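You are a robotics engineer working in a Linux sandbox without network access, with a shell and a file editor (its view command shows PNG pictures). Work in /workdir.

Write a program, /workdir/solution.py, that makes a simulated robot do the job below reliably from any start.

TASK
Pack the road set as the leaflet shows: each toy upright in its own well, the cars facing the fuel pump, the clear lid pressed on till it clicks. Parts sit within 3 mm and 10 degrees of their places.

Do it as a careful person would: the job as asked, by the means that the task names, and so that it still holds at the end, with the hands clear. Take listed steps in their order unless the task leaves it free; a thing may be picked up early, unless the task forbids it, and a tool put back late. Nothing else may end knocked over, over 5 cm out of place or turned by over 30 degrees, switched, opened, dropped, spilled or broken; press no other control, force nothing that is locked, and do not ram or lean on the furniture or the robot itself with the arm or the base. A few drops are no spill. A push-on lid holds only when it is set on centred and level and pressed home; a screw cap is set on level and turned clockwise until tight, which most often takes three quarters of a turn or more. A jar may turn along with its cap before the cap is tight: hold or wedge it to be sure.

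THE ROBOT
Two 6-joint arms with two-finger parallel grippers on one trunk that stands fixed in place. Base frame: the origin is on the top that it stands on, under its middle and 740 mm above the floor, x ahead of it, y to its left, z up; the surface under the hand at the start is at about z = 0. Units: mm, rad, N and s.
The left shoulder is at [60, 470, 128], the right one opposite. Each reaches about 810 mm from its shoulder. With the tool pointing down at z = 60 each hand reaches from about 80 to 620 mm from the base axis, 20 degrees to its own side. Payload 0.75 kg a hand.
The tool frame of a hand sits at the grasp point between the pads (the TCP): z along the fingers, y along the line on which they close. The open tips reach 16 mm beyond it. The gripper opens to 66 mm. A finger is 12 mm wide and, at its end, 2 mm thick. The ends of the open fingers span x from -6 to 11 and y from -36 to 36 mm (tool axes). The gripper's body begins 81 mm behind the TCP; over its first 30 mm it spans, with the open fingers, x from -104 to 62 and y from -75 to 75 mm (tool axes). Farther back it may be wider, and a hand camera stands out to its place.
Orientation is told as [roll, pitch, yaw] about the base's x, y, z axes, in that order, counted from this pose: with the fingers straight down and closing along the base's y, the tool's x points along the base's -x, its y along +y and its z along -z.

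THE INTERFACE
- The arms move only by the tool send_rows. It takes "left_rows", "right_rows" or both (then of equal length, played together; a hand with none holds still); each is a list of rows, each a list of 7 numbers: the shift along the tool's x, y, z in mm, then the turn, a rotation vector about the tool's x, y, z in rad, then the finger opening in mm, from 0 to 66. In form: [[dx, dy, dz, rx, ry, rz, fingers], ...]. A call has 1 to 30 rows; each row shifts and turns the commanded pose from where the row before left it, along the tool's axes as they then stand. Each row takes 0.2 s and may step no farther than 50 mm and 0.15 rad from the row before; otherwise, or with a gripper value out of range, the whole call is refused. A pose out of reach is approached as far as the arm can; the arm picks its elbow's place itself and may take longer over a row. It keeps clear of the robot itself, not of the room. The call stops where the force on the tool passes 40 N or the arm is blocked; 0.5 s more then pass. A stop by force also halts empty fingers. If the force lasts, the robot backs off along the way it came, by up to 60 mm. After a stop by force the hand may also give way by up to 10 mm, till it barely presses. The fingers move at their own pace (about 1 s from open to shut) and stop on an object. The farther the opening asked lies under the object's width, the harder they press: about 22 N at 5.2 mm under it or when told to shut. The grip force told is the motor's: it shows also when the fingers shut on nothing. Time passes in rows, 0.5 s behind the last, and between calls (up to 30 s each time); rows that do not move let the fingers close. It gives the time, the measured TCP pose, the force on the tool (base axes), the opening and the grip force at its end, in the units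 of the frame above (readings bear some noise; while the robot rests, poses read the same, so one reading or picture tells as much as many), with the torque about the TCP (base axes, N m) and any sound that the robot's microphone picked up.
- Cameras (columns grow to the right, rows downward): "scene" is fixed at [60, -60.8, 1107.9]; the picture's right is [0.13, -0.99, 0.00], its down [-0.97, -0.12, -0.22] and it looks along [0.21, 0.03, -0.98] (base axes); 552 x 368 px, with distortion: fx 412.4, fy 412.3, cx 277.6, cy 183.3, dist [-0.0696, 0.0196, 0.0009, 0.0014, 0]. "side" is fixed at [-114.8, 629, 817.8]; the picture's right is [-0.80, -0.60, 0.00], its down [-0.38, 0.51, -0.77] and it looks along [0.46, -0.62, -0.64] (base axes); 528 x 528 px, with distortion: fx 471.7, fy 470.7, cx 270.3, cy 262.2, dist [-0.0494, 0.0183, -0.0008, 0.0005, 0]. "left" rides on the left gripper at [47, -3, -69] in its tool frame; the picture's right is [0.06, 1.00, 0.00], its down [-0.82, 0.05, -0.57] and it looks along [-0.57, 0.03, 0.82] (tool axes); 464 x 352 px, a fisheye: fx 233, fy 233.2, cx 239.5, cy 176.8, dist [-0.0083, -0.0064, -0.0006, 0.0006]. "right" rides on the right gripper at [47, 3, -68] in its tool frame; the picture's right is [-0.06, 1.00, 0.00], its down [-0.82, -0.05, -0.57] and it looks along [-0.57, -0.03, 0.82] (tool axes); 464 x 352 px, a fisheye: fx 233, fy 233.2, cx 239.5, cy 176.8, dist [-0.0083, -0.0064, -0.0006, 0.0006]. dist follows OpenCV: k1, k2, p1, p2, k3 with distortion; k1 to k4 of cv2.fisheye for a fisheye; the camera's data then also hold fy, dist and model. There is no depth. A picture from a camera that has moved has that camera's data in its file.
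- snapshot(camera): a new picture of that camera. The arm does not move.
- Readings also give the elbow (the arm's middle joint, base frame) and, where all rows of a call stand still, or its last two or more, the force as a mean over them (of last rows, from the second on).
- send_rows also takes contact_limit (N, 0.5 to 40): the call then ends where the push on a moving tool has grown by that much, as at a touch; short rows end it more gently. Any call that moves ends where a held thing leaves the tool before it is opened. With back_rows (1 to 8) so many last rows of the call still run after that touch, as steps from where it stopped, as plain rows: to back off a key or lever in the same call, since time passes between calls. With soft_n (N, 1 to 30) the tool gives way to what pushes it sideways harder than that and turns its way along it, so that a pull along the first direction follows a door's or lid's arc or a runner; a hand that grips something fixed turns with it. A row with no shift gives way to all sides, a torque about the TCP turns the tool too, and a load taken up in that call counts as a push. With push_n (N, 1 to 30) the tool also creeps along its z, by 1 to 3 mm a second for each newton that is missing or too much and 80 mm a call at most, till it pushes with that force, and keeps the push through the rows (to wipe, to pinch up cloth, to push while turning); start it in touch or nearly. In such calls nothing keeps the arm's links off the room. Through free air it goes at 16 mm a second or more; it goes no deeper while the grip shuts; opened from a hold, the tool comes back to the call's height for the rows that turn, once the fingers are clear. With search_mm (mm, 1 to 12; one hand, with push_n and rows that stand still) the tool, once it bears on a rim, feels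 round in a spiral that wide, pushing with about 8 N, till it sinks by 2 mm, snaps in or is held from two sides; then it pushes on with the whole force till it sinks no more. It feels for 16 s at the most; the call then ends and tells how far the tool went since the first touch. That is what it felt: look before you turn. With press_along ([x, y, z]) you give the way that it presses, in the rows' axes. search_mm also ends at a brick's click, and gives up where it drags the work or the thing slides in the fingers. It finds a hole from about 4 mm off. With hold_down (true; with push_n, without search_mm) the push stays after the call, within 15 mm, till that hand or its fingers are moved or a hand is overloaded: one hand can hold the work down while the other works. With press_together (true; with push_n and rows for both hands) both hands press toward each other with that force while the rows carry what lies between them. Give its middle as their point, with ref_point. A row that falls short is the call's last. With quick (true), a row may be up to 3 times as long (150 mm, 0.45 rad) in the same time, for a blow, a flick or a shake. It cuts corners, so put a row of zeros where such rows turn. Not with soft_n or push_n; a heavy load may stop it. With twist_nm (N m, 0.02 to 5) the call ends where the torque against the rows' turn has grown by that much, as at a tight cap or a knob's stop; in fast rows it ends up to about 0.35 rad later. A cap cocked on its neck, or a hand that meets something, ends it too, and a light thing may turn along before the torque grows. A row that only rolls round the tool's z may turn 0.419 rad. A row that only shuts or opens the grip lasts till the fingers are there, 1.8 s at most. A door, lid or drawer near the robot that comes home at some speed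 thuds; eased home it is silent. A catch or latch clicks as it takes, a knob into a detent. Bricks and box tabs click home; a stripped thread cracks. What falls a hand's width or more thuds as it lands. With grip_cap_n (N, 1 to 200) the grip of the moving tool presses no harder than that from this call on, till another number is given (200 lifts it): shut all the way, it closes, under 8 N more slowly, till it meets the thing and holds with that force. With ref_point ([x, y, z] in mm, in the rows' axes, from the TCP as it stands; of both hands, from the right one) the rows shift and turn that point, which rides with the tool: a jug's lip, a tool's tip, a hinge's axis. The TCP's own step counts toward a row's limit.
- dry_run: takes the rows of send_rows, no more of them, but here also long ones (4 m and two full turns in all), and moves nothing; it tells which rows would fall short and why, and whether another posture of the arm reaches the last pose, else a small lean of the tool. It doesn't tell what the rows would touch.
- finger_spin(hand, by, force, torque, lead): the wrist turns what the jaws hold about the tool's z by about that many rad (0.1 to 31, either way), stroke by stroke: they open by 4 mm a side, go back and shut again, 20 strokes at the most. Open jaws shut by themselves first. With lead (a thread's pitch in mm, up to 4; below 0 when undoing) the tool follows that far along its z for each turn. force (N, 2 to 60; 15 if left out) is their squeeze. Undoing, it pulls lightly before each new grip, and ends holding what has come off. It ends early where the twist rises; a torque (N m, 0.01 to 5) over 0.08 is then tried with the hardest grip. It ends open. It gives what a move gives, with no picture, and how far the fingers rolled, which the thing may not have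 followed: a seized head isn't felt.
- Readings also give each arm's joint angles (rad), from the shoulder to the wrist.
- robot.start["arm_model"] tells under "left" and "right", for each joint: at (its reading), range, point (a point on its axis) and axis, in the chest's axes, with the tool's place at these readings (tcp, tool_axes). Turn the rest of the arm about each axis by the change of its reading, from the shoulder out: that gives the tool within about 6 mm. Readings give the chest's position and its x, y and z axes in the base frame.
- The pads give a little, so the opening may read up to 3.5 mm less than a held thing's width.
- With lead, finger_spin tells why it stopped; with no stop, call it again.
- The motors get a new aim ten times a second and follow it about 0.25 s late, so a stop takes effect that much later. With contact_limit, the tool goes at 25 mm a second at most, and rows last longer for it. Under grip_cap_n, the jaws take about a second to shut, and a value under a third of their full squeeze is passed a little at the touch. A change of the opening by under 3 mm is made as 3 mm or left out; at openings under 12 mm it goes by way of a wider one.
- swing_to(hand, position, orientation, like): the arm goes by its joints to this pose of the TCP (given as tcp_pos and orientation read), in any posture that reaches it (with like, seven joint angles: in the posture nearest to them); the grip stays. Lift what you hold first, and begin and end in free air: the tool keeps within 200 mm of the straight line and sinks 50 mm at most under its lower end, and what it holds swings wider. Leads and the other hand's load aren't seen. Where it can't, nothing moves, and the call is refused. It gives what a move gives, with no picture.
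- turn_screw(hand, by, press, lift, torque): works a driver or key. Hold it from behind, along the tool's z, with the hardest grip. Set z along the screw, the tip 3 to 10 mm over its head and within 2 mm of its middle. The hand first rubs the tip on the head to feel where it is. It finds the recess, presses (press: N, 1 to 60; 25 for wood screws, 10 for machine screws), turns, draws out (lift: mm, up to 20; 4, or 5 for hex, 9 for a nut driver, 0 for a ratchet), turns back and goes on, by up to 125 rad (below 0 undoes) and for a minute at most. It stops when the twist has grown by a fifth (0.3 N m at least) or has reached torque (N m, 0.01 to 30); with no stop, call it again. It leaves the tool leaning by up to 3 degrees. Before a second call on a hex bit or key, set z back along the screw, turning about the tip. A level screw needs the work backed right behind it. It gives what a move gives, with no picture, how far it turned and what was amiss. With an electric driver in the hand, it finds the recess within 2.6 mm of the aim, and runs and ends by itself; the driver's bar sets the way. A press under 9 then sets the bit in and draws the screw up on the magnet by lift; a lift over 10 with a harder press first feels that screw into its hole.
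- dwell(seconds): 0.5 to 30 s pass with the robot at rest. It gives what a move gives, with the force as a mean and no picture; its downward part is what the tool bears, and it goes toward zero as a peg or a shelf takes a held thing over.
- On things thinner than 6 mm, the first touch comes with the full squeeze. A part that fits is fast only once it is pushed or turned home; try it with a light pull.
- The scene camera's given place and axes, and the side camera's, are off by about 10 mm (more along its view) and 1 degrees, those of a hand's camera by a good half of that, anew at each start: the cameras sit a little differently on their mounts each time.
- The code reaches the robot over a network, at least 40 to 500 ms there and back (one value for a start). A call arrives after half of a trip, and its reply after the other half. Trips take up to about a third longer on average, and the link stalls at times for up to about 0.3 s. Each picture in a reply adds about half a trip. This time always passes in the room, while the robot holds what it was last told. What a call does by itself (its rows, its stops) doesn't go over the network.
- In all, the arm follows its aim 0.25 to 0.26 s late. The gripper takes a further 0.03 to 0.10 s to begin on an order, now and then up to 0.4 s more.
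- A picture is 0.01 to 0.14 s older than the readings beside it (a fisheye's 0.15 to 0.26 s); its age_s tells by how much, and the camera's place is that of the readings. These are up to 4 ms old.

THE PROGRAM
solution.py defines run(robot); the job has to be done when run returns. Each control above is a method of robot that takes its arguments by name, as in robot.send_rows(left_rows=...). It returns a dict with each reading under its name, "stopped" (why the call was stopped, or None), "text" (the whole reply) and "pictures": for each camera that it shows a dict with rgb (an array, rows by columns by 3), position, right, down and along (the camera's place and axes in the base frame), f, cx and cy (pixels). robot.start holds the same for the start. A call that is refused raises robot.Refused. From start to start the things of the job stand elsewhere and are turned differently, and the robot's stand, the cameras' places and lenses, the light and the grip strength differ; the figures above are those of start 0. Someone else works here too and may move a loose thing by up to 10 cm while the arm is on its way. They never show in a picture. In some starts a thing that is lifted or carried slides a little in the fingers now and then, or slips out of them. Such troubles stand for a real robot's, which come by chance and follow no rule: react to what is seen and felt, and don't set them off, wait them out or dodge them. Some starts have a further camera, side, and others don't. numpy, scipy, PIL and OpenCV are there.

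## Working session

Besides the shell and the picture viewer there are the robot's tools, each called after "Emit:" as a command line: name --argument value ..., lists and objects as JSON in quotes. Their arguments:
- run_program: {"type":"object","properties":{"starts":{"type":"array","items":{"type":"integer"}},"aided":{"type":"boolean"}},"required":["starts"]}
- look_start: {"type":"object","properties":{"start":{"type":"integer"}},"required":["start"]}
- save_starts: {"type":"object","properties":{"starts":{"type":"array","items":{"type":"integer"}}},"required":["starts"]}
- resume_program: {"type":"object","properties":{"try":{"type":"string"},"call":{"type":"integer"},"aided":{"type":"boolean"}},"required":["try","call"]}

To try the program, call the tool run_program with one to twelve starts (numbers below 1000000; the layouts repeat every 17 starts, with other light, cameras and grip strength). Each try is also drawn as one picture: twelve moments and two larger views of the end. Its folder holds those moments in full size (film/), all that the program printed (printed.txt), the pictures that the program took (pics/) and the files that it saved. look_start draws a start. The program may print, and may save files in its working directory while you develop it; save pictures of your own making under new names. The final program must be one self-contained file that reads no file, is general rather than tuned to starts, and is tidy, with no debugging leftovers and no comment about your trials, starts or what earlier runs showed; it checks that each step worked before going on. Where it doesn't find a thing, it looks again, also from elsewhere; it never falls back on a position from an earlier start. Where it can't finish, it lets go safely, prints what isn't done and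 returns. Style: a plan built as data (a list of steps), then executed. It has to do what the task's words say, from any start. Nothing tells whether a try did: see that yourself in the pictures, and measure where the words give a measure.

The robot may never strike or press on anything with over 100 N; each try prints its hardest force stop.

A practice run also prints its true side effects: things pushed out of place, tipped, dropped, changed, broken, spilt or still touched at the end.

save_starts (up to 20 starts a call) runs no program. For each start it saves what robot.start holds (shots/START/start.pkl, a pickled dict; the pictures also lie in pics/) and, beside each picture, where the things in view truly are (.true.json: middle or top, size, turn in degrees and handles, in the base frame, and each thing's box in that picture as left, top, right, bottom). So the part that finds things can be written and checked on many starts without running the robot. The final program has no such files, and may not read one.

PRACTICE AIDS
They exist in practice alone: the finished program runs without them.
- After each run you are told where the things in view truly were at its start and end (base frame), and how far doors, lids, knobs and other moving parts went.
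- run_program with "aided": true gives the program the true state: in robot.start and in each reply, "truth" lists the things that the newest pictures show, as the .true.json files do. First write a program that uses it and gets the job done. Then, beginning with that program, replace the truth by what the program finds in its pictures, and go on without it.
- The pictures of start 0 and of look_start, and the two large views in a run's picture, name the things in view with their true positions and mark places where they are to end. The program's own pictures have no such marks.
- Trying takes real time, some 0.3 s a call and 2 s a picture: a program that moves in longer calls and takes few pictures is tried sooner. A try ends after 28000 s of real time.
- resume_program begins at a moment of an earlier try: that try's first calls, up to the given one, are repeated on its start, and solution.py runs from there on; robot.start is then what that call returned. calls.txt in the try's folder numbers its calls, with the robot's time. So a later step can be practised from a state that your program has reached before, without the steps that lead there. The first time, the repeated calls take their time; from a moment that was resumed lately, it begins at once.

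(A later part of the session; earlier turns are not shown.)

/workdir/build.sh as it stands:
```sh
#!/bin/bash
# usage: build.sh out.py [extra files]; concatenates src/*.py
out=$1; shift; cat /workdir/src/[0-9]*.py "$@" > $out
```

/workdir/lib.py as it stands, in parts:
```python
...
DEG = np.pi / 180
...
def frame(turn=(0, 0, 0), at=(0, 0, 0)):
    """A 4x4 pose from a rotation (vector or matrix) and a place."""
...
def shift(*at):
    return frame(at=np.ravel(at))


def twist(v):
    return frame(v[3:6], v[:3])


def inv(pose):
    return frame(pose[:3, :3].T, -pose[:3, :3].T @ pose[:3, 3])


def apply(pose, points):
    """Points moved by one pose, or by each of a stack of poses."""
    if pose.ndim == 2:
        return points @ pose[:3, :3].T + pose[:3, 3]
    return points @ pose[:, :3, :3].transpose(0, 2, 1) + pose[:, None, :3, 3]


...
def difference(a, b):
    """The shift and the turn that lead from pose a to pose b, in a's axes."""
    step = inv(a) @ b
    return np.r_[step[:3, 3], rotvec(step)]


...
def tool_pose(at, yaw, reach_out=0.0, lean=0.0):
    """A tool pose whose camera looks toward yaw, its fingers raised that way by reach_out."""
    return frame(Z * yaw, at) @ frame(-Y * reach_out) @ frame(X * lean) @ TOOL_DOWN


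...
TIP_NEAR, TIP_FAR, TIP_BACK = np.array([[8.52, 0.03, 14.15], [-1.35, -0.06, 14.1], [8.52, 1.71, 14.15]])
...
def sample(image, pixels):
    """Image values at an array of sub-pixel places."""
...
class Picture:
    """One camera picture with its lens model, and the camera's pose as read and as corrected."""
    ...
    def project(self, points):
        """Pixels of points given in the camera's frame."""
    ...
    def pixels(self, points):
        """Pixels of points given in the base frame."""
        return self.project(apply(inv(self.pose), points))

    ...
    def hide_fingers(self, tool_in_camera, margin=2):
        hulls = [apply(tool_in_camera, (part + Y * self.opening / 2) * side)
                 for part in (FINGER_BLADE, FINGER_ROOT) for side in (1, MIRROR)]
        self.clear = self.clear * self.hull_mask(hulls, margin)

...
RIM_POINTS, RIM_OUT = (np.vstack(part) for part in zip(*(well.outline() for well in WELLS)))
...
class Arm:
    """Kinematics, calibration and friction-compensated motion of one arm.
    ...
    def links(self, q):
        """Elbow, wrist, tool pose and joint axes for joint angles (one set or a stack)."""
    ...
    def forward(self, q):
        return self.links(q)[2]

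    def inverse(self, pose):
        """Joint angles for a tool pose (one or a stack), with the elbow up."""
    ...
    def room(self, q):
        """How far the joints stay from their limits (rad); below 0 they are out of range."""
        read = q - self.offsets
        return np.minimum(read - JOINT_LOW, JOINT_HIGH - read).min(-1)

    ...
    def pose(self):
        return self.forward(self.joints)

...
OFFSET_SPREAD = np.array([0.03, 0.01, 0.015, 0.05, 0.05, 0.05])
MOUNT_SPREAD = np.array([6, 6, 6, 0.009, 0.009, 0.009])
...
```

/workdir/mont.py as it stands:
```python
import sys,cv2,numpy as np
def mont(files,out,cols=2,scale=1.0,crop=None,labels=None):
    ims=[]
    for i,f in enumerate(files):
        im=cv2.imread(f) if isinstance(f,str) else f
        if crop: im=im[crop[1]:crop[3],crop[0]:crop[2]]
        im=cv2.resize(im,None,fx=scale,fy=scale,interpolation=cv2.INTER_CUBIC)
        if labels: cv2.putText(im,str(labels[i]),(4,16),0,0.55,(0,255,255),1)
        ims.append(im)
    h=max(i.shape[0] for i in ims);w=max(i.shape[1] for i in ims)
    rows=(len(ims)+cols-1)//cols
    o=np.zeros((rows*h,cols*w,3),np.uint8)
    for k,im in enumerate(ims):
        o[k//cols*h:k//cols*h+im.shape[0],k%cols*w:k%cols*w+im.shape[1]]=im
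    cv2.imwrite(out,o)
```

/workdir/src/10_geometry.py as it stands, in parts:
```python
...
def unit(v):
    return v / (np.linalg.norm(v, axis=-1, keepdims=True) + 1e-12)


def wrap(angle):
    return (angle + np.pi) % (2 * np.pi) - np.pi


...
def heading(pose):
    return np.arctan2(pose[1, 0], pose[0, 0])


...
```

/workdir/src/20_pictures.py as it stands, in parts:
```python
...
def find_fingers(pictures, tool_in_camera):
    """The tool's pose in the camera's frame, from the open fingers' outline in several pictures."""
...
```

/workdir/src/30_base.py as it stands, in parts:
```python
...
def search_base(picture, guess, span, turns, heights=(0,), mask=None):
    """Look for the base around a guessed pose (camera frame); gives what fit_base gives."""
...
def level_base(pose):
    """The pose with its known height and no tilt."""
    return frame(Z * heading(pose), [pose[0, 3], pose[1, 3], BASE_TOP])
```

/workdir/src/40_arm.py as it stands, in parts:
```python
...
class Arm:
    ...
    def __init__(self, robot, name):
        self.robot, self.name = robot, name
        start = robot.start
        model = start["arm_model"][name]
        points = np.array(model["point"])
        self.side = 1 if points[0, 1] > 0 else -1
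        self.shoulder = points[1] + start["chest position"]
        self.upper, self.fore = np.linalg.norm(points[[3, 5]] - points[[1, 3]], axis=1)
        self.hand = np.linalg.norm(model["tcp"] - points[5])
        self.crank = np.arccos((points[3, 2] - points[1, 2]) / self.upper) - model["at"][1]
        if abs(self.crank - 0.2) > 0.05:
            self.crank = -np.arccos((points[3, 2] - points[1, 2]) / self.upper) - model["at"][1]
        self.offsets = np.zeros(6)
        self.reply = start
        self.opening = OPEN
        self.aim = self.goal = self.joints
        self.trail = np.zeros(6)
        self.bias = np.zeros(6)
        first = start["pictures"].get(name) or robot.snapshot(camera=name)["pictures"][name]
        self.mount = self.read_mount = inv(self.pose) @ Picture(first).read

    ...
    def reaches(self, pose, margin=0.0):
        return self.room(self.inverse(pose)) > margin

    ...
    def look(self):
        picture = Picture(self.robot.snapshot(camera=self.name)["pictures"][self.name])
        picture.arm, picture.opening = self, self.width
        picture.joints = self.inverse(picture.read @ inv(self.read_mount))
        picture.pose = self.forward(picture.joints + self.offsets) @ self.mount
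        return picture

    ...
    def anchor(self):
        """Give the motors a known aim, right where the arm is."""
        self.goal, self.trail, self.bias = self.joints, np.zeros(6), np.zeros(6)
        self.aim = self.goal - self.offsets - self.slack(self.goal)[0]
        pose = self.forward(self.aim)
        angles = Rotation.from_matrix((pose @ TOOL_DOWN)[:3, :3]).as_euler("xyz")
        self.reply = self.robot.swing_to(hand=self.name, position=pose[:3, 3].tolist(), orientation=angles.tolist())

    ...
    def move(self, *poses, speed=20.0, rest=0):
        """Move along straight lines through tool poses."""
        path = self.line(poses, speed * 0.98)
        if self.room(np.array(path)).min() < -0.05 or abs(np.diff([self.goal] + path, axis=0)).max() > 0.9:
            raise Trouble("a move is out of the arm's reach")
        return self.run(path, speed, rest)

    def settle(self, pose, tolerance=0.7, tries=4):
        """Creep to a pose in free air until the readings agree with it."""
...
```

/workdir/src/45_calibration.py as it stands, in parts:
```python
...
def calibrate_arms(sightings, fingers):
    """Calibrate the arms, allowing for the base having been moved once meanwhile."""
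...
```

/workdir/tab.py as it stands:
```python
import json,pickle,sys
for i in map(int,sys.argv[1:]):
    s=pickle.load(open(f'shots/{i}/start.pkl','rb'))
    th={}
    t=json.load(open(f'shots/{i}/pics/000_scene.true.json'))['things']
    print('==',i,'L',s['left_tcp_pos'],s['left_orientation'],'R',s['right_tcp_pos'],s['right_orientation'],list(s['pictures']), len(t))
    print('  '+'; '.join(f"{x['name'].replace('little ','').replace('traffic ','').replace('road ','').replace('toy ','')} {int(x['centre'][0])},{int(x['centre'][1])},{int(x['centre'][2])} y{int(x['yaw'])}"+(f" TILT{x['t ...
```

View /workdir/start0/pics/000_scene.png

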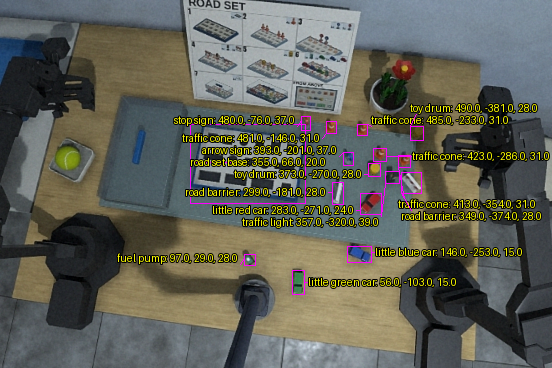

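View /workdir/start0/pics/000_side.png

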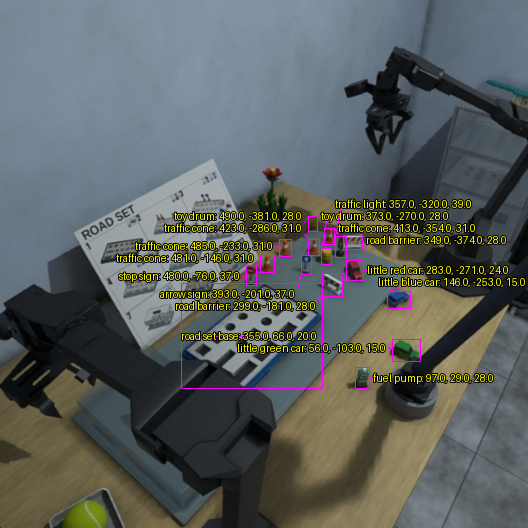

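```bash
cd /workdir; df -h . | tail -1; ls runs/005_start1 runs/005_start1/pics | head -20; cat runs/005_start1/calls.txt | head -5 | cut -c1-250; ./build.sh lib.py; cat > des.py <<'E'
from lib import *
import pickle
np.set_printoptions(suppress=True,linewidth=170,precision=2)
class R: pass
st=pickle.load(open('shots/0/start.pkl','rb'));r=R();r.start=st
a=Arm(r,'right');p=Picture(st['pictures']['right']);p.opening=66;p.hide_fingers(inv(a.mount),4)
rng=np.random.default_rng(0)
B=frame(Z*-np.pi/2,[354,20,27.5])
def J(q,what):
    def f(v):
        T=a.forward(q+v[:6]*OFFSET_SPREAD); M=a.mount@twist(v[6:12]*MOUNT_SPREAD); Bv=B@frame(Z*v[14]*.1,[v[12]*30,v[13]*30,0])
        return inv(Bv)@T@M if what=='cam' else inv(Bv)@T@M@inv(a.mount)
    f0=f(np.zeros(15));return np.array([difference(f0,f(e*1e-3))*1e3 for e in np.eye(15)]).T
C=[]
while len(C)<1500:
    at=np.array([rng.integers(20,42)*10,rng.integers(-26,8)*10,rng.integers(15,24)*10]);yaw=rng.integers(-18,18)*10;ro=rng.integers(-4,8)*5;le=rng.integers(-2,3)*10
    T=tool_pose(at,yaw*DEG,ro*DEG,le*DEG);q=a.inverse(T)
    if a.room(q)<.2 or q[2]<.85: continue
    e,w,_,_=a.links(q);body=apply(T,np.array([[x,y,z] for x in(-104,62) for y in(-75,75) for z in(-81,-150)]))
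    if body[:,0].max()>500 or np.hypot(*body[:,:2].T).min()<130 or body[:,2].min()<160 or w[0]>440: continue
    ok=1
    for Bv in(B,B@frame(Z*np.pi/2),shift(30,30,0)@B,shift(-30,-30,0)@B):
        px=p.project(apply(inv(T@a.mount)@Bv,RIM_POINTS));ok=min(ok,(sample(p.clear,px)>.99).mean())
    d=np.linalg.norm((T@a.mount)[:3,3]-B[:3,3])
    if ok<.6 or d>340: continue
    j=J(q,'cam')/(np.array([.4]*3+[.0015]*3)*max(d/260,1)**1.5)[:,None]
    C.append((at-[354,20,0],yaw,ro,le,j.T@j,q,ok))
W=np.zeros((15,15));n=0
while n<150:
    T=tool_pose([rng.uniform(50,530),rng.uniform(-480,100),30],rng.uniform(-3,3),rng.uniform(0,.5),0);q=a.inverse(T)
    if a.room(q)<0: continue
    j=J(q,'tool')*np.array([1,1,1,60,60,60])[:,None];W+=j.T@j/150;n+=1
I0=np.eye(15);F=np.zeros((6,15))
tips=np.array([TIP_NEAR+Y*33,TIP_NEAR-Y*33])
for i in range(6):
    v=np.zeros(6);v[i]=1e-3;F[:,6+i]=((apply(a.mount@twist(v*MOUNT_SPREAD)@inv(a.mount),tips)-tips)*1e3).ravel()/.25
I0+=F.T@F
for N in(5,6,8):
  S=list(range(N))
  for it in range(4):
    for k in range(N):
        I=I0+sum(C[s][4] for i,s in enumerate(S) if i!=k)
        sc=np.einsum('nij,ji->n',np.linalg.inv(I+np.array([c[4] for c in C])),W);S[k]=sc.argmin()
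  print(N,np.sqrt(sc.min()))
  for s in sorted(S,key=lambda s:C[s][5][5]): print('  ',C[s][:4],C[s][5],round(C[s][6],2))
E
python des.py
```

```text
/dev/vda        252G  1.7G   80G   3% /
runs/005_start1:
calls.txt
film
film.png
log.pkl
pics
printed.txt
solution.py

runs/005_start1/pics:
000_left.json
000_left.png
000_right.json
000_right.png
000_scene.json
000_scene.png
000_side.json
000_side.png
003_right.json
003_right.png
1 2.4 s swing_to
2 4.0 s send_rows
3 4.3 s snapshot
4 5.7 s send_rows
5 7.8 s swing_to
5 0.571819972554016
   (array([ -34, -130,  160]), np.int64(130), np.int64(30), np.int64(20)) [ 0.73  0.52  1.17  0.52  1.8  -1.61] 0.62
   (array([ -94, -160,  150]), np.int64(150), np.int64(-20), np.int64(-20)) [ 1.22 -0.06  1.99 -0.48  0.96 -1.23] 0.7
   (array([  36, -130,  160]), np.int64(50), np.int64(35), np.int64(10)) [ 0.72  0.12  1.78  0.41  0.7  -0.45] 0.68
   (array([-84,   0, 190]), np.int64(20), np.int64(35), np.int64(-20)) [ 1.41  0.63  0.92 -0.69  1.63  1.14] 0.69
   (array([ -54, -150,  150]), np.int64(-60), np.int64(-20), np.int64(10)) [0.83 0.05 1.83 0.32 1.01 1.77] 0.6
6 0.5186419705889712
   (array([-14, -50, 150]), np.int64(-160), np.int64(-15), np.int64(20)) [ 1.16  0.66  0.9  -0.43  1.66 -2.3 ] 0.64
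   (array([ -34, -130,  160]), np.int64(130), np.int64(30), np.int64(20)) [ 0.73  0.52  1.17  0.52  1.8  -1.61] 0.62
   (array([   6, -140,  160]), np.int64(110), np.int64(35), np.int64(-20)) [ 0.69  0.05  1.9   0.64  0.72 -1.5 ] 0.87
   (array([ -94, -160,  150]), np.int64(150), np.int64(-20), np.int64(-20)) [ 1.22 -0.06  1.99 -0.48  0.96 -1.23] 0.7
   (array([-84,   0, 190]), np.int64(20), np.int64(35), np.int64(-20)) [ 1.41  0.63  0.92 -0.69  1.63  1.14] 0.69
   (array([ -54, -150,  150]), np.int64(-60), np.int64(-20), np.int64(10)) [0.83 0.05 1.83 0.32 1.01 1.77] 0.6
8 0.45143333708608163
   (array([-14, -50, 150]), np.int64(-160), np.int64(-15), np.int64(20)) [ 1.16  0.66  0.9  -0.43  1.66 -2.3 ] 0.64
   (array([ -54, -130,  180]), np.int64(150), np.int64(35), np.int64(-20)) [ 0.69  0.14  1.72  0.73  1.22 -2.05] 0.67
   (array([ -54, -130,  180]), np.int64(150), np.int64(35), np.int64(-20)) [ 0.69  0.14  1.72  0.73  1.22 -2.05] 0.67
   (array([  16, -130,  150]), np.int64(110), np.int64(-15), np.int64(10)) [ 0.91  0.66  0.87 -0.13  1.9  -1.01] 0.71
   (array([-84,   0, 190]), np.int64(20), np.int64(35), np.int64(-20)) [ 1.41  0.63  0.92 -0.69  1.63  1.14] 0.69
   (array([ -54, -170,  150]), np.int64(10), np.int64(35), np.int64(0)) [ 1.17 -0.03  2.   -0.65  0.92  1.33] 0.73
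   (array([ -54, -150,  150]), np.int64(-60), np.int64(-20), np.int64(10)) [0.83 0.05 1.83 0.32 1.01 1.77] 0.6
   (array([  6, -30, 160]), np.int64(-80), np.int64(-20), np.int64(-10)) [0.86 0.65 0.87 0.38 1.54 2.23] 0.72
```

```bash
cd /workdir; cat >> src/45_calibration.py <<'E'
# Where the right hand looks at the base from: offset from its middle, yaw, reach-out and lean (degrees).
CALIBRATION_VIEWS = [((-54, -150, 170), -60, -20, 10), ((-84, 0, 200), 20, 35, -20), ((6, -140, 175), 110, 35, -20),
                     ((-94, -160, 170), 150, -20, -20), ((-34, -130, 175), 130, 30, 20), ((-14, -50, 170), -160, -15, 20)]


def calibration_pose(arm, base, view):
    (x, y, z), yaw, reach_out, lean = view
    flip = -arm.side
    at = [min(base[0, 3], 365) + x, np.clip(base[1, 3] * flip, -60, 30) * flip + y * flip, z]
    return tool_pose(at, yaw * flip * DEG, reach_out * DEG, lean * flip * DEG)


def parked(arm):
    return arm.inverse(tool_pose([260, arm.side * 500, 270], 0))


E
python - <<'E'
import re
s=open('/workdir/src/40_arm.py').read()
print(s[s.index('self.crank = np'):s.index('self.offsets = np.zeros')])
E
cat > dev.py <<'E'


# ------------------------------------------------ development harness
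import pickle, time, traceback


class Logged:
    def __init__(self, robot):
        self.robot, self.start, self.Refused, self.log = robot, robot.start, robot.Refused, []
        self.notes = []

    def __getattr__(self, name):
        f = getattr(self.robot, name)

        def call(**kw):
            rep = f(**kw)
            slim = dict(rep)
            if rep.get("pictures"):
                slim["pictures"] = {c: {k: v for k, v in p.items() if k != "rgb"} for c, p in rep["pictures"].items()}
            self.log.append((name, kw, slim))
            return rep
        return call

    def note(self, tag, **data):
        self.notes.append((len(self.log), tag, data))

    def save(self):
        pickle.dump((self.start, self.log, self.notes), open("log.pkl", "wb"))


def dev_calibrate(robot):
    arms = {h: Arm(robot, h) for h in ("right", "left")}
    for a in arms.values():
        a.anchor()
        T = a.pose
        if T[2, 3] < 230:
            up = shift(0, 0, 240 - T[2, 3]) @ T
            if a.reaches(up): a.move(up, speed=30)
        a.run([parked(a)])
    p = Picture(robot.snapshot(camera="scene")["pictures"]["scene"])
    f = search_base(p, inv(p.pose) @ frame(at=[340, 20, BASE_TOP]), 150, np.arange(0, 360, 5) * DEG)
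    B = level_base(p.pose @ f[0])
    S, F = [], {}
    for a in arms.values():
        P = []
        for v in CALIBRATION_VIEWS:
            a.run([a.inverse(calibration_pose(a, B, v))], rest=1)
            P.append(a.look())
        a.run([parked(a)])
        F[a], q = find_fingers(P, inv(a.mount))
        for p in P:
            p.hide_fingers(F[a])
            f = search_base(p, inv(p.pose) @ B, 100, np.arange(-16, 17, 4) * DEG, (-15, 15))
            if f[2] > .6: S.append((p, f[0]))
            else: print("miss", a.name, f[1:])
    fits, B, m = calibrate_arms(S, F)
    print("cal", round(q, 2), B[:2, 3].round(1), round(heading(B) / DEG, 1), m.round(1))
    for a, (o, mt) in fits.items():
        a.goal = a.goal + o - a.offsets
        a.offsets, a.mount = o, mt
    robot.note("cal", fits={a.name: (f[0], f[1], a.read_mount) for a, f in fits.items()}, base=B)
    return arms, B


def run(robot):
    np.set_printoptions(suppress=True, linewidth=200, precision=2)
    robot = Logged(robot)
    try:
        experiment(robot)
    except Exception:
        print(traceback.format_exc()[-900:])
    finally:
        robot.save()
E
cat > e4.py <<'E'


def experiment(robot):
    arms, B = dev_calibrate(robot)
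    R, L = arms["right"], arms["left"]
    truth = robot.snapshot(camera="scene")["truth"]
    robot.note("truth", truth=truth)
    truth = truth["things"] if isinstance(truth, dict) else truth
    def ok(a, T):
        body = apply(T, np.array([[x, y, z] for x in (-104, 62) for y in (-75, 75) for z in (-81, -150)] + [[62, 0, -55]]))
        return a.reaches(T, 0.05) and body[:, 0].max() < 545 and np.hypot(*body[:, :2].T).min() > 80 and body[:, 2].min() > 85 and np.hypot(body[:,0]-60, abs(body[:,1])-470).min() > 130
    def visit(a, T, tag):
        up = lambda P: shift(0, 0, max(0, 130 - P[2, 3])) @ P
        path = [a.inverse(P) for P in (up(a.forward(a.goal)), up(T)) if a.reaches(P)]
        a.run(path + [a.inverse(T)], rest=1)
        a.look(); robot.note(tag)
    seen = set()
    for t in truth:
        if "base" in t["name"] or (t["name"] in seen) or not 120 < t["centre"][0] < 450: continue
        seen.add(t["name"]); c = np.array(t["centre"])
        for k in range(4):
            yaw = wrap((t["yaw"] + 90 * k) * DEG)
            for ro in (30, 20, 10, 0):
                T = tool_pose([0, 0, 0], yaw, ro * DEG)
                ray = (T @ R.mount)[:3, :3] @ unit(np.array([0, 0.0, 1]))
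                cam = (T @ R.mount)[:3, 3] + [0, 0, 95]
                ray = frame(Z * yaw)[:3, :3] @ np.array([np.sin((ro + 16) * DEG), 0, -np.cos((ro + 16) * DEG)])
                hit = cam + ray * (c[2] - cam[2]) / ray[2]
                T[:3, 3] = [c[0] - hit[0], c[1] - hit[1], 95]
                if ok(R, T):
                    visit(R, T, t["name"]); break
    R.run([R.inverse(shift(0, 0, 60) @ R.forward(R.goal)), parked(R)])
    for at, yaw, ro in [((300, 420, 200), -90, 10), ((250, 310, 200), 0, 10), ((340, 200, 200), 90, 10), ((300, 340, 150), -90, 0), ((290, 300, 150), 0, 0),
                        ((170, 300, 150), 0, 30), ((170, 230, 120), 0, 45), ((170, 150, 90), 0, 40), ((200, 100, 70), 0, 20), ((180, 120, 60), -30, 30), ((300, 120, 90), 90, 10)]:
        T = tool_pose(np.array(at) + [0, B[1, 3] - 20, 0], yaw * DEG, ro * DEG)
        if L.reaches(T):
            up = lambda P: shift(0, 0, max(0, 170 - P[2, 3])) @ P
            L.run([L.inverse(P) for P in (up(L.forward(L.goal)), up(T), T)], rest=1)
            e0 = difference(L.pose, T); n = len(robot.log)
            L.settle(T); print(e0[:3].round(1), len(robot.log) - n, (difference(L.pose, T) * [1, 1, 1, 57, 57, 57]).round(1))
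            L.look(); robot.note("lid")
    L.run([L.inverse(shift(0, 0, 110) @ L.forward(L.goal)), parked(L)])
E
./build.sh solution.py dev.py e4.py; python -c "import solution"; python tab.py 2 5 13
```

```text
self.crank = np.arccos((points[3, 2] - points[1, 2]) / self.upper) - model["at"][1]
        if abs(self.crank - 0.2) > 0.05:
            self.crank = -np.arccos((points[3, 2] - points[1, 2]) / self.upper) - model["at"][1]
        
== 2 L [396.2, 469.2, 279.4] [0.002, 0.019, 0.002] R [252.2, -394.6, 284.6] [-0.009, 0.014, -0.005] ['scene', 'right', 'left', 'side'] 16
  set base 354,20,20 y-90; cone 485,36,31 y-22; cone 481,-321,31 y-172; cone 377,-325,31 y8; cone 348,-428,31 y79; stop sign 378,-200,37 y-120; arrow sign 490,-372,37 y-16; barrier 484,-102,28 y-120; drum 493,-263,28 y-1; barrier 350,-375,28 y-3; drum 425,-383,28 y99; light 343,-281,39 y-180; red car 207,-332,24 y4; blue car 216,-96,24 y-170; green car 110,54,15 y90; fuel pump 226,-222,37 y87
== 5 L [395.0, 469.6, 251.4] [0.003, 0.021, -0.007] R [270.2, -395.6, 258.6] [-0.005, 0.014, 0.002] ['scene', 'right', 'left', 'side'] 16
  set base 354,20,20 y-90; cone 486,-67,31 y19; cone 454,-248,31 y-93; cone 454,-316,31 y-84; cone 467,-422,31 y69; stop sign 347,-159,37 y43; arrow sign 359,-347,37 y-81; barrier 482,25,28 y-91; drum 379,-294,28 y-118; barrier 462,-364,28 y173; drum 390,-414,28 y49; light 335,-391,39 y128; red car 106,-215,15 y90; blue car 189,-422,24 y-122; green car 91,62,15 y129; fuel pump 185,-270,37 y-31
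== 13 L [395.7, 468.7, 272.1] [0.004, 0.019, 0.0] R [365.6, -338.1, 278.5] [-0.009, 0.016, 0.002] ['scene', 'right', 'left', 'side'] 16
  set base 358,87,20 y-9; cone 474,-65,31 y117; cone 352,-219,31 y-89; cone 473,-215,31 y19; cone 420,-259,31 y126; stop sign 476,-140,37 y85; arrow sign 513,-385,28 y56; barrier 301,-120,28 y-12; drum 356,-281,28 y-177; barrier 312,-297,28 y-105; drum 412,-185,28 y-15; light 496,-273,39 y-112; red car 184,-251,24 y83; blue car 90,-109,15 y118; green car 142,0,15 y31; fuel pump 186,-148,37 y155
```

Emit:
run_program --starts '[2,5,13]' --aided true

```text
start 2: the program ran to its end; ended at 339 s after 148 calls; force stops 0; side effects: none; picture: runs/006_start2/film.png
truly, at the start (base frame, mm): road set base middle [354.0, 20.0, 20.0], turned -90.0 degrees; traffic cone middle [485.0, 36.0, 31.0], turned -22.0 degrees; traffic cone middle [481.0, -321.0, 31.0], turned -172.0 degrees; traffic cone middle [377.0, -325.0, 31.0], turned 8.0 degrees; traffic cone middle [348.0, -428.0, 31.0], turned 79.0 degrees; stop sign middle [378.0, -200.0, 37.0], turned -120.0 degrees; arrow sign middle [490.0, -372.0, 37.0], turned -16.0 degrees; road barrier middle [484.0, -102.0, 28.0], turned -120.0 degrees; toy drum middle [493.0, -263.0, 28.0], turned -1.0 degrees; road barrier middle [350.0, -375.0, 28.0], turned -3.0 degrees; toy drum middle [425.0, -383.0, 28.0], turned 99.0 degrees; traffic light middle [343.0, -281.0, 39.0], turned -180.0 degrees; little red car middle [207.0, -332.0, 24.0], turned 4.0 degrees; little blue car middle [216.0, -96.0, 24.0], turned -170.0 degrees; little green car middle [110.0, 54.0, 15.0], turned 90.0 degrees; fuel pump middle [226.0, -222.0, 37.0], turned 87.0 degrees
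truly, at the end (base frame, mm): road set base middle [354.0, 20.0, 20.0], turned -90.0 degrees; traffic cone middle [485.0, 36.0, 31.0], turned -22.0 degrees; traffic cone middle [481.0, -321.0, 31.0], turned -172.0 degrees; traffic cone middle [377.0, -325.0, 31.0], turned 8.0 degrees; traffic cone middle [348.0, -428.0, 31.0], turned 79.0 degrees; stop sign middle [378.0, -200.0, 37.0], turned -120.0 degrees; arrow sign middle [490.0, -372.0, 37.0], turned -16.0 degrees; road barrier middle [484.0, -102.0, 28.0], turned -120.0 degrees; toy drum middle [493.0, -263.0, 28.0], turned -1.0 degrees; road barrier middle [350.0, -375.0, 28.0], turned -3.0 degrees; toy drum middle [425.0, -383.0, 28.0], turned 99.0 degrees; traffic light middle [343.0, -281.0, 39.0], turned -180.0 degrees; little red car middle [207.0, -332.0, 24.0], turned 4.0 degrees; little blue car middle [216.0, -96.0, 24.0], turned -170.0 degrees; little green car middle [110.0, 54.0, 15.0], turned 90.0 degrees; fuel pump middle [226.0, -222.0, 37.0], turned 87.0 degrees
cal 1.0 [361.2  21.5] -89.9 [0.4 0.5 0.4 0.5 0.8 0.5 1.6 0.6 0.9 0.2 0.7 0.5]
[ 0.2  1.4 -0.8] 2 [ 0.  -0.1  0.8  0.3  0.3  0.1]
[-0.6 -1.  -0.1] 3 [ 0.2  0.1 -0.3  0.1  0.1  0.1]
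[-0.8 -1.1  0.6] 4 [ 0.1  0.5 -1.1  0.  -0.   0.1]
[-0.9  0.4 -0.9] 1 [-0.2  0.1 -0.3 -0.2  0.  -0.2]
[-1.1  0.7  0.1] 1 [ 0.3 -0.2 -1.2  0.1  0.   0.1]
[-1.5  0.  -0.3] 2 [ 0.6 -0.2  0.5 -0.1 -0.1  0.1]
[-1.5  0.1  1.6] 1 [ 0.  -0.4 -1.   0.1 -0.  -0.3]
[ 0.1  0.6 -0. ] 0 [ 0.1  0.6 -0.  -0.  -0.2  0.1]
[ 1.3  0.7 -1.3] 3 [ 0.3 -0.6  1.2  0.2  0.4 -0.1]
[-1.5  0.2 -0.5] 2 [-0.1  0.3  0.4 -0.1 -0.2  0. ]
[ 0.2  1.1 -0.9] 4 [1.1 0.9 0.9 0.  0.2 0.2]

start 5: the program ran to its end; ended at 268 s after 118 calls; force stops 0; side effects: none; picture: runs/006_start5/film.png
truly, at the start (base frame, mm): road set base middle [354.0, 20.0, 20.0], turned -90.0 degrees; traffic cone middle [486.0, -67.0, 31.0], turned 19.0 degrees; traffic cone middle [454.0, -248.0, 31.0], turned -93.0 degrees; traffic cone middle [454.0, -316.0, 31.0], turned -84.0 degrees; traffic cone middle [467.0, -422.0, 31.0], turned 69.0 degrees; stop sign middle [347.0, -159.0, 37.0], turned 43.0 degrees; arrow sign middle [359.0, -347.0, 37.0], turned -81.0 degrees; road barrier middle [482.0, 25.0, 28.0], turned -91.0 degrees; toy drum middle [379.0, -294.0, 28.0], turned -118.0 degrees; road barrier middle [462.0, -364.0, 28.0], turned 173.0 degrees; toy drum middle [390.0, -414.0, 28.0], turned 49.0 degrees; traffic light middle [335.0, -391.0, 39.0], turned 128.0 degrees; little red car middle [106.0, -215.0, 15.0], turned 90.0 degrees; little blue car middle [189.0, -422.0, 24.0], turned -122.0 degrees; little green car middle [91.0, 62.0, 15.0], turned 129.0 degrees; fuel pump middle [185.0, -270.0, 37.0], turned -31.0 degrees
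truly, at the end (base frame, mm): road set base middle [354.0, 20.0, 20.0], turned -90.0 degrees; traffic cone middle [486.0, -67.0, 31.0], turned 19.0 degrees; traffic cone middle [454.0, -248.0, 31.0], turned -93.0 degrees; traffic cone middle [454.0, -316.0, 31.0], turned -84.0 degrees; traffic cone middle [467.0, -422.0, 31.0], turned 69.0 degrees; stop sign middle [347.0, -159.0, 37.0], turned 43.0 degrees; arrow sign middle [359.0, -347.0, 37.0], turned -81.0 degrees; road barrier middle [482.0, 25.0, 28.0], turned -91.0 degrees; toy drum middle [379.0, -294.0, 28.0], turned -118.0 degrees; road barrier middle [462.0, -364.0, 28.0], turned 173.0 degrees; toy drum middle [390.0, -414.0, 28.0], turned 49.0 degrees; traffic light middle [335.0, -391.0, 39.0], turned 128.0 degrees; little red car middle [106.0, -215.0, 15.0], turned 90.0 degrees; little blue car middle [189.0, -422.0, 24.0], turned -122.0 degrees; little green car middle [91.0, 62.0, 15.0], turned 129.0 degrees; fuel pump middle [185.0, -270.0, 37.0], turned -31.0 degrees
cal 1.0 [355.7  16.5] -90.5 [0.5 0.8 0.6 0.6 0.7 0.3 0.6 0.3 0.4 0.7 0.5 0.5]
[ 0.4  1.1 -1.5] 4 [-0.   0.7  0.5  0.1  0.  -0. ]
[-1.   0.5  0.1] 1 [-0.2 -0.4 -0.1 -0.1  0.1 -0.1]
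[-0.3 -1.2 -1.5] 4 [-0.1  0.5  1.1 -0.4 -0.  -0.2]
[0.4 0.2 0. ] 0 [ 0.4  0.2  0.   0.  -0.1 -0.2]
[-0.8  1.1 -0.3] 3 [ 0.1 -0.2 -0.1  0.1  0.  -0. ]
[-1.3  1.2  0.5] 1 [-0.1  0.3  0.1 -0.2 -0.1  0.1]
[-0.2 -0.  -0.8] 0 [-0.2 -0.  -0.8  0.   0.1  0. ]
[-0.8  1.3  0. ] 1 [ 0.1  0.1 -0.2  0.   0.1  0.1]
[ 0.3 -1.1 -0.4] 3 [ 0.2  0.3  0.8 -0.1 -0.2  0.4]
[-0.9  1.3 -0.5] 4 [ 0.1  0.7 -0.3 -0.2  0.2  0.2]
[-1.   0.6 -0.1] 3 [-0.1 -0.7  0.6  0.2 -0.3  0.1]

start 13: the program ran to its end; ended at 259 s after 114 calls; force stops 0; side effects: none; picture: runs/006_start13/film.png
truly, at the start (base frame, mm): road set base middle [358.0, 87.0, 20.0], turned -9.0 degrees; traffic cone middle [474.0, -65.0, 31.0], turned 117.0 degrees; traffic cone middle [352.0, -219.0, 31.0], turned -89.0 degrees; traffic cone middle [473.0, -215.0, 31.0], turned 19.0 degrees; traffic cone middle [420.0, -259.0, 31.0], turned 126.0 degrees; stop sign middle [476.0, -140.0, 37.0], turned 85.0 degrees; arrow sign middle [513.0, -385.0, 28.0], turned 56.0 degrees; road barrier middle [301.0, -120.0, 28.0], turned -12.0 degrees; toy drum middle [356.0, -281.0, 28.0], turned -177.0 degrees; road barrier middle [312.0, -297.0, 28.0], turned -105.0 degrees; toy drum middle [412.0, -185.0, 28.0], turned -15.0 degrees; traffic light middle [496.0, -273.0, 39.0], turned -112.0 degrees; little red car middle [184.0, -251.0, 24.0], turned 83.0 degrees; little blue car middle [90.0, -109.0, 15.0], turned 118.0 degrees; little green car middle [142.0, 0.0, 15.0], turned 31.0 degrees; fuel pump middle [186.0, -148.0, 37.0], turned 155.0 degrees
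truly, at the end (base frame, mm): road set base middle [358.0, 87.0, 20.0], turned -9.0 degrees; traffic cone middle [474.0, -65.0, 31.0], turned 117.0 degrees; traffic cone middle [376.0, -155.0, 31.0], turned -72.0 degrees; traffic cone middle [473.0, -215.0, 31.0], turned 19.0 degrees; traffic cone middle [420.0, -259.0, 31.0], turned 126.0 degrees; stop sign middle [476.0, -140.0, 37.0], turned 85.0 degrees; arrow sign middle [513.0, -385.0, 28.0], turned 56.0 degrees; road barrier middle [301.0, -120.0, 28.0], turned -12.0 degrees; toy drum middle [356.0, -281.0, 28.0], turned -177.0 degrees; road barrier middle [312.0, -297.0, 28.0], turned -105.0 degrees; toy drum middle [412.0, -185.0, 28.0], turned -15.0 degrees; traffic light middle [496.0, -273.0, 39.0], turned -112.0 degrees; little red car middle [184.0, -251.0, 24.0], turned 83.0 degrees; little blue car middle [90.0, -109.0, 15.0], turned 118.0 degrees; little green car middle [142.0, 0.0, 15.0], turned 31.0 degrees; fuel pump middle [186.0, -148.0, 37.0], turned 155.0 degrees
cal 1.0 [356.6  89.2] -8.8 [0.9 0.6 0.3 0.7 0.7 0.7 0.6 0.7 0.3 0.7 0.7 0.4]
[-0.7  0.5 -0.8] 1 [-0.1 -0.1  0.1 -0.   0.1  0.1]
[ 0.1 -0.2  0.7] 0 [ 0.1 -0.2  0.7 -0.  -0.1  0.1]
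[-0.7  0.   0.6] 0 [-0.7  0.   0.6  0.3  0.1 -0.2]
[-0.2 -0.4 -0.3] 0 [-0.2 -0.4 -0.3  0.2  0.1  0.2]
[-0.1  0.5 -0.1] 0 [-0.1  0.5 -0.1 -0.  -0.3 -0. ]
[-0.4 -0.1 -0.5] 0 [-0.4 -0.1 -0.5  0.2  0.  -0.2]
[-0.5  0.  -0.3] 0 [-0.5  0.  -0.3  0.  -0.2 -0.3]
[ 0.6 -0.4 -0.6] 2 [-0.4  0.6  0.1 -0.1  0.1 -0.3]
[ 1.1 -0.7 -0.4] 3 [ 0.5  0.   0.5  0.1 -0.1  0.2]
[-0.7  1.8  0.7] 2 [ 0.2  0.  -0.   0.1 -0.3 -0.1]
[-0.2  1.1  0.1] 3 [ 0.3  0.4  0.9  0.1 -0.1  0.3]
```

```bash
cd /workdir
cat > load.py <<'E'
from lib import *
import pickle,glob
from PIL import Image
np.set_printoptions(suppress=True,linewidth=170,precision=2)
class Fake: pass
def load(run):
    d=glob.glob(f'/workdir/runs/{run}')[0]
    st,log,notes=pickle.load(open(d+'/log.pkl','rb'))
    for i,(n,kw,rep) in enumerate(log):
        for c,p in (rep.get('pictures') or {}).items():
            p['rgb']=np.array(Image.open(f'{d}/pics/{i+1:03d}_{c}.png').convert('RGB'))
    return st,log,notes
def arms_of(st,notes):
    r=Fake();r.start=st;arms={h:Arm(r,h) for h in('right','left')}
    cal=[n for n in notes if n[1]=='cal'][0][2]
    for h,(o,m,rm) in cal['fits'].items(): arms[h].offsets,arms[h].mount,arms[h].read_mount=o,m,rm
    return arms,cal['base']
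def pic(log,i,arms):
    c,d=list(log[i][2]['pictures'].items())[0];p=Picture(d);p.index=i
    if c in arms:
        a=arms[c];p.arm=a;p.opening=[l[2][c+'_width'] for l in log[:i] if c+'_width' in l[2]][-1]
        p.joints=a.inverse(p.read@inv(a.read_mount));p.pose=a.forward(p.joints+a.offsets)@a.mount
    return p
def bgr(p): return np.clip(p.rgb[...,::-1],0,255).astype(np.uint8).copy()
def closeup(p,c,half=45,n=240,up=Z):
    "virtual pinhole view centred on world point c"
    z=unit(c-p.pose[:3,3]);x=unit(np.cross(z,up));y=np.cross(z,x)
    g=np.linspace(-half,half,n);P=c+g[None,:,None]*x+g[:,None,None]*y
    im=cv2.remap(bgr(p),p.pixels(P).astype(np.float32),None,cv2.INTER_CUBIC)
    def proj(W):
        d=W-p.pose[:3,3];s=np.linalg.norm(c-p.pose[:3,3])/(d@z)
        return (np.stack([d@x*s,d@y*s],-1)+half)*(n-1)/2/half
    return im,proj
E
./build.sh lib.py; cat > b1.py <<'E'
from load import *
from mont import mont
import collections
V=collections.defaultdict(list)
for s in(2,5,13):
    st,log,notes=load(f'006_start{s}');arms,B=arms_of(st,notes)
    tr=[n for n in notes if n[1]=='truth'][0][2]['truth']
    if s==2: print(tr[1])
    for i,tag,_ in notes:
        ts=[t for t in tr if t['name']==tag and 120<t['centre'][0]<450]
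        if ts:
            p=pic(log,i-1,arms);V[tag].append((s,p,ts[0]))
pickle.dump({k:[(s,p.__dict__|{'arm':None},t) for s,p,t in v] for k,v in V.items()},open('close.pkl','wb'))
print({k:len(v) for k,v in V.items()})
for k,v in V.items():
    ims=[];lab=[]
    for s,p,t in v[:12]:
        c=np.array(t['centre'],float);im,_=closeup(p,c,45,300);im=np.clip(im*(110/np.median(p.grey)),0,255).astype(np.uint8);ims.append(im);d=frame(Z*-t['yaw']*DEG)[:3,:3]@(p.pose[:3,3]-c)
        lab.append(f"{s} az{np.degrees(np.arctan2(d[1],d[0])):.0f} el{np.degrees(np.arctan2(d[2],np.hypot(*d[:2]))):.0f} d{np.linalg.norm(d):.0f}")
    mont(ims,f"v/c_{k.split()[-2]}_{k.split()[-1]}.png",4,labels=lab)
E
python b1.py; ls v/c_*
```

```text
Traceback (most recent call last):
  File "/workdir/b1.py", line 6, in <module>
    st,log,notes=load(f'006_start{s}');arms,B=arms_of(st,notes)
                 ~~~~^^^^^^^^^^^^^^^^^
  File "/workdir/load.py", line 11, in load
    p['rgb']=np.array(Image.open(f'{d}/pics/{i+1:03d}_{c}.png').convert('RGB'))
                      ~~~~~~~~~~^^^^^^^^^^^^^^^^^^^^^^^^^^^^^^^
FileNotFoundError: [Errno 2] No such file or directory: '/workdir/runs/006_start2/pics/009_right.png'
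ls: cannot access 'v/c_*': No such file or directory
```

```bash
cd /workdir; ls runs/006_start2/pics/*.png | head -30 | xargs -n1 basename | tr '\n' ' '; head -24 runs/006_start2/calls.txt | tr '\n' ';'; python - <<'E'
import pickle
st,log,notes=pickle.load(open('/workdir/runs/006_start2/log.pkl','rb'))
print([(i+1,l[0]) for i,l in enumerate(log[:24])]); print(log[8][2]['text'][:400], log[8][2].keys(), log[8][2].get('taken'))
E
```

```text
000_left.png 000_right.png 000_scene.png 000_side.png 005_scene.png 007_right.png 010_right.png 012_right.png 015_right.png 017_right.png 020_right.png 024_left.png 027_left.png 029_left.png 032_left.png 034_left.png 037_left.png 040_scene.png 042_right.png 045_right.png 047_right.png 051_right.png 054_right.png 056_right.png 059_right.png 061_right.png 064_right.png 066_right.png 069_right.png 073_right.png 1 0.8 s swing_to;2 2.3 s send_rows;3 3.1 s swing_to;4 4.8 s send_rows;5 4.9 s snapshot;6 8.8 s send_rows;7 8.9 s snapshot;8 12.8 s send_rows;9 13.0 s snapshot;10 17.3 s send_rows;11 17.5 s snapshot;12 20.6 s send_rows;13 20.7 s snapshot;14 23.9 s send_rows;15 24.0 s snapshot;16 27.5 s send_rows;17 27.7 s snapshot;18 34.4 s send_rows;19 38.4 s send_rows;20 38.5 s snapshot;21 42.4 s send_rows;22 42.6 s snapshot;23 47.1 s send_rows;24 47.2 s snapshot;[(1, 'swing_to'), (2, 'send_rows'), (3, 'swing_to'), (4, 'send_rows'), (5, 'snapshot'), (6, 'send_rows'), (7, 'snapshot'), (8, 'send_rows'), (9, 'snapshot'), (10, 'send_rows'), (11, 'snapshot'), (12, 'send_rows'), (13, 'snapshot'), (14, 'send_rows'), (15, 'snapshot'), (16, 'send_rows'), (17, 'snapshot'), (18, 'send_rows'), (19, 'send_rows'), (20, 'snapshot'), (21, 'send_rows'), (22, 'snapshot'), (23, 'send_rows'), (24, 'snapshot')]
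taken dict_keys(['stopped', 'text', 'taken', 'truth', 'pictures']) 
```

```bash
cd /workdir; python - <<'E'
s=open('load.py').read()
s=s.replace("""    for i,(n,kw,rep) in enumerate(log):
""","""    fs=iter(sorted([f for f in glob.glob(d+'/pics/*.png') if not f.split('/')[-1].startswith('000_')],key=lambda f:int(f.split('/')[-1].split('_')[0])))
    for i,(n,kw,rep) in enumerate(log):
""").replace("""p['rgb']=np.array(Image.open(f'{d}/pics/{i+1:03d}_{c}.png').convert('RGB'))""","""f=next(fs);assert f.endswith(c+'.png');p['rgb']=np.array(Image.open(f).convert('RGB'))""")
open('load.py','w').write(s)
E
python b1.py; ls v/c_*
```

```text
{'name': 'traffic cone', 'centre': [485.0, 36.0, 31.0], 'size': [26.0, 26.0, 44.0], 'yaw': -22.0, 'tilt': 0, 'foot_top_z': [9.0, 53.0]}
{'traffic cone': 8, 'stop sign': 7, 'road barrier': 8, 'toy drum': 11, 'traffic light': 8, 'little red car': 6, 'little blue car': 4, 'fuel pump': 10, 'arrow sign': 3, 'little green car': 1}
v/c_arrow_sign.png
v/c_blue_car.png
v/c_fuel_pump.png
v/c_green_car.png
v/c_red_car.png
v/c_road_barrier.png
v/c_stop_sign.png
v/c_toy_drum.png
v/c_traffic_cone.png
v/c_traffic_light.png
```

View /workdir/v/c_stop_sign.png

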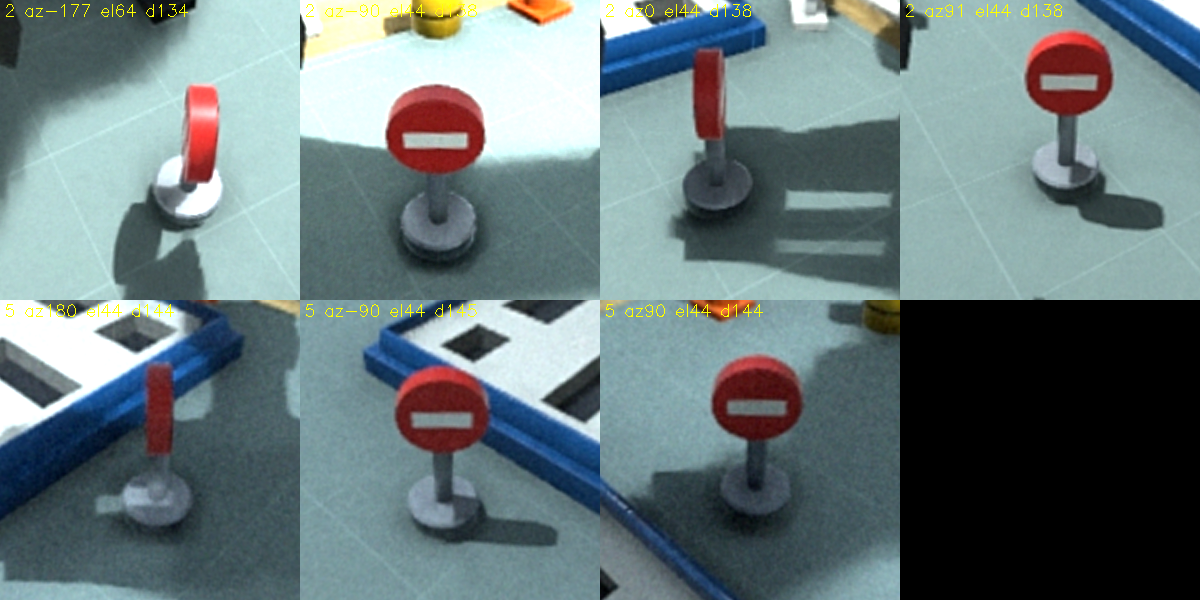

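View /workdir/v/c_fuel_pump.png

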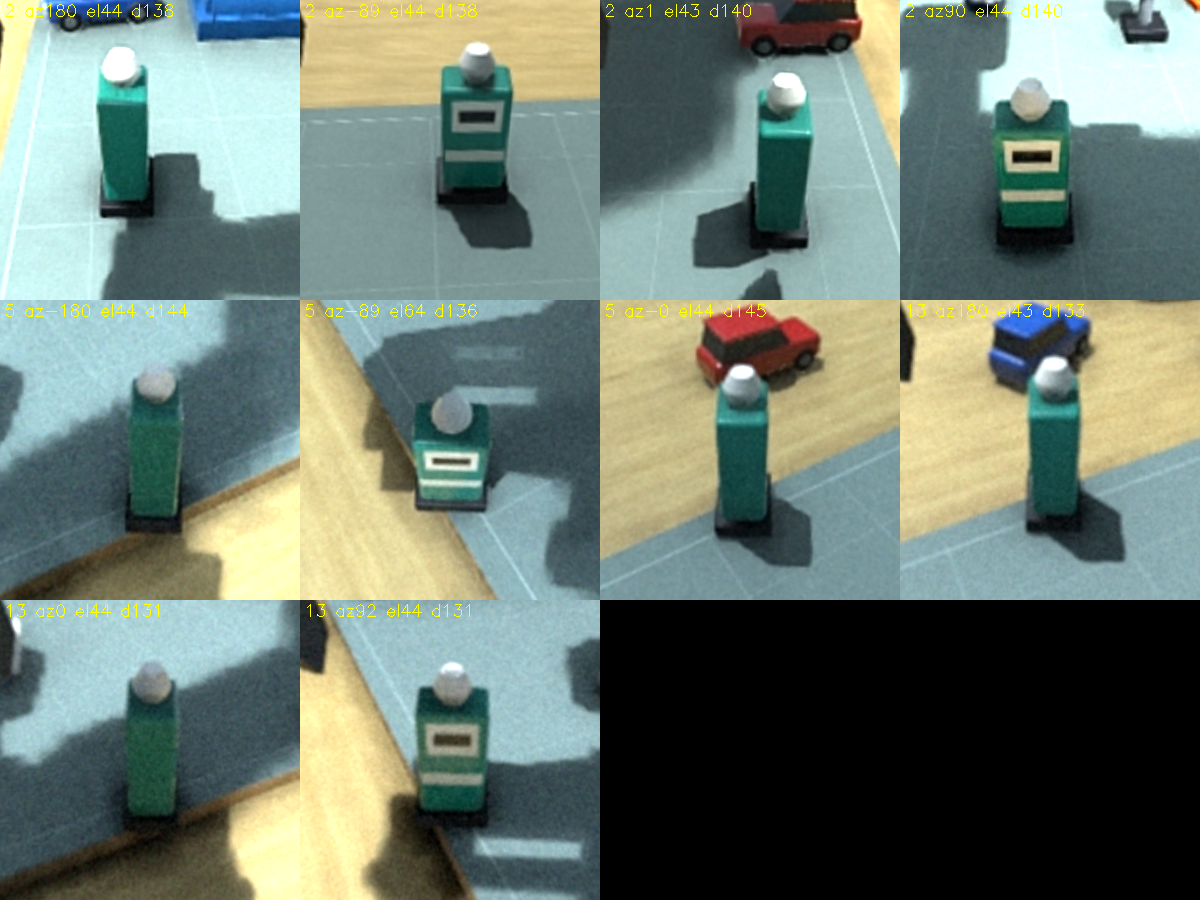

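View /workdir/v/c_red_car.png

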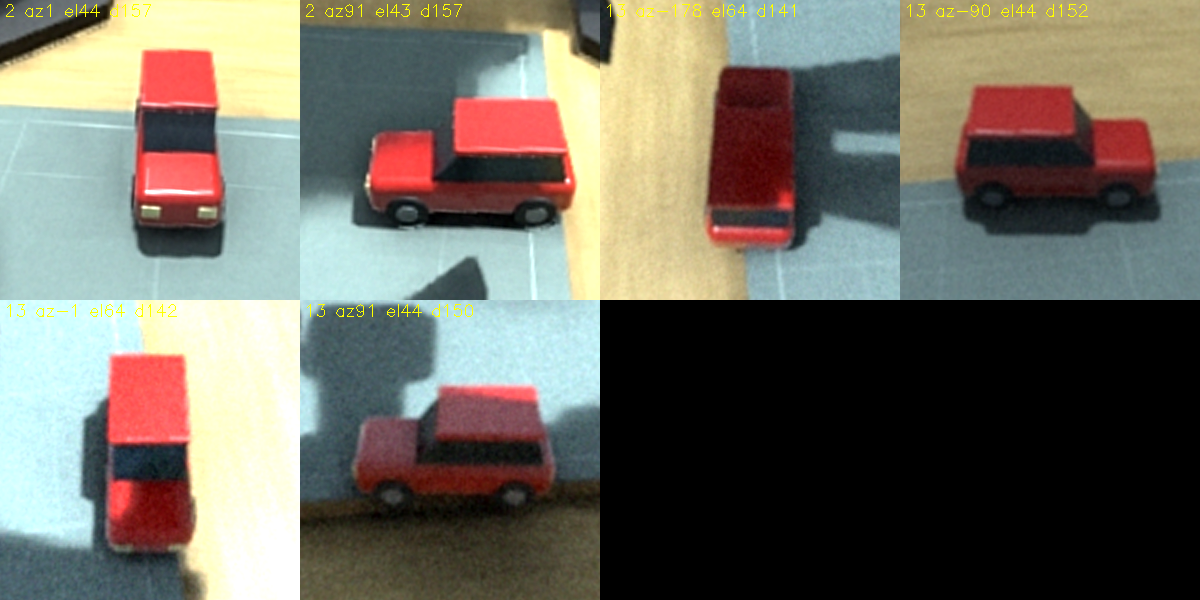

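```bash
cd /workdir; python - <<'E'
import cv2,numpy as np
r=lambda n:cv2.imread(f'v/c_{n}.png')
cv2.imwrite('v/a.png',np.vstack([r('arrow_sign')[:300],r('road_barrier')[:600],r('traffic_cone')[:300]]))
cv2.imwrite('v/b.png',np.vstack([r('traffic_light')[:600],r('toy_drum')[:300],np.hstack([r('blue_car')[:300,:900],r('green_car')[:300,:300]])]))
E
```

```text
(no output)
```

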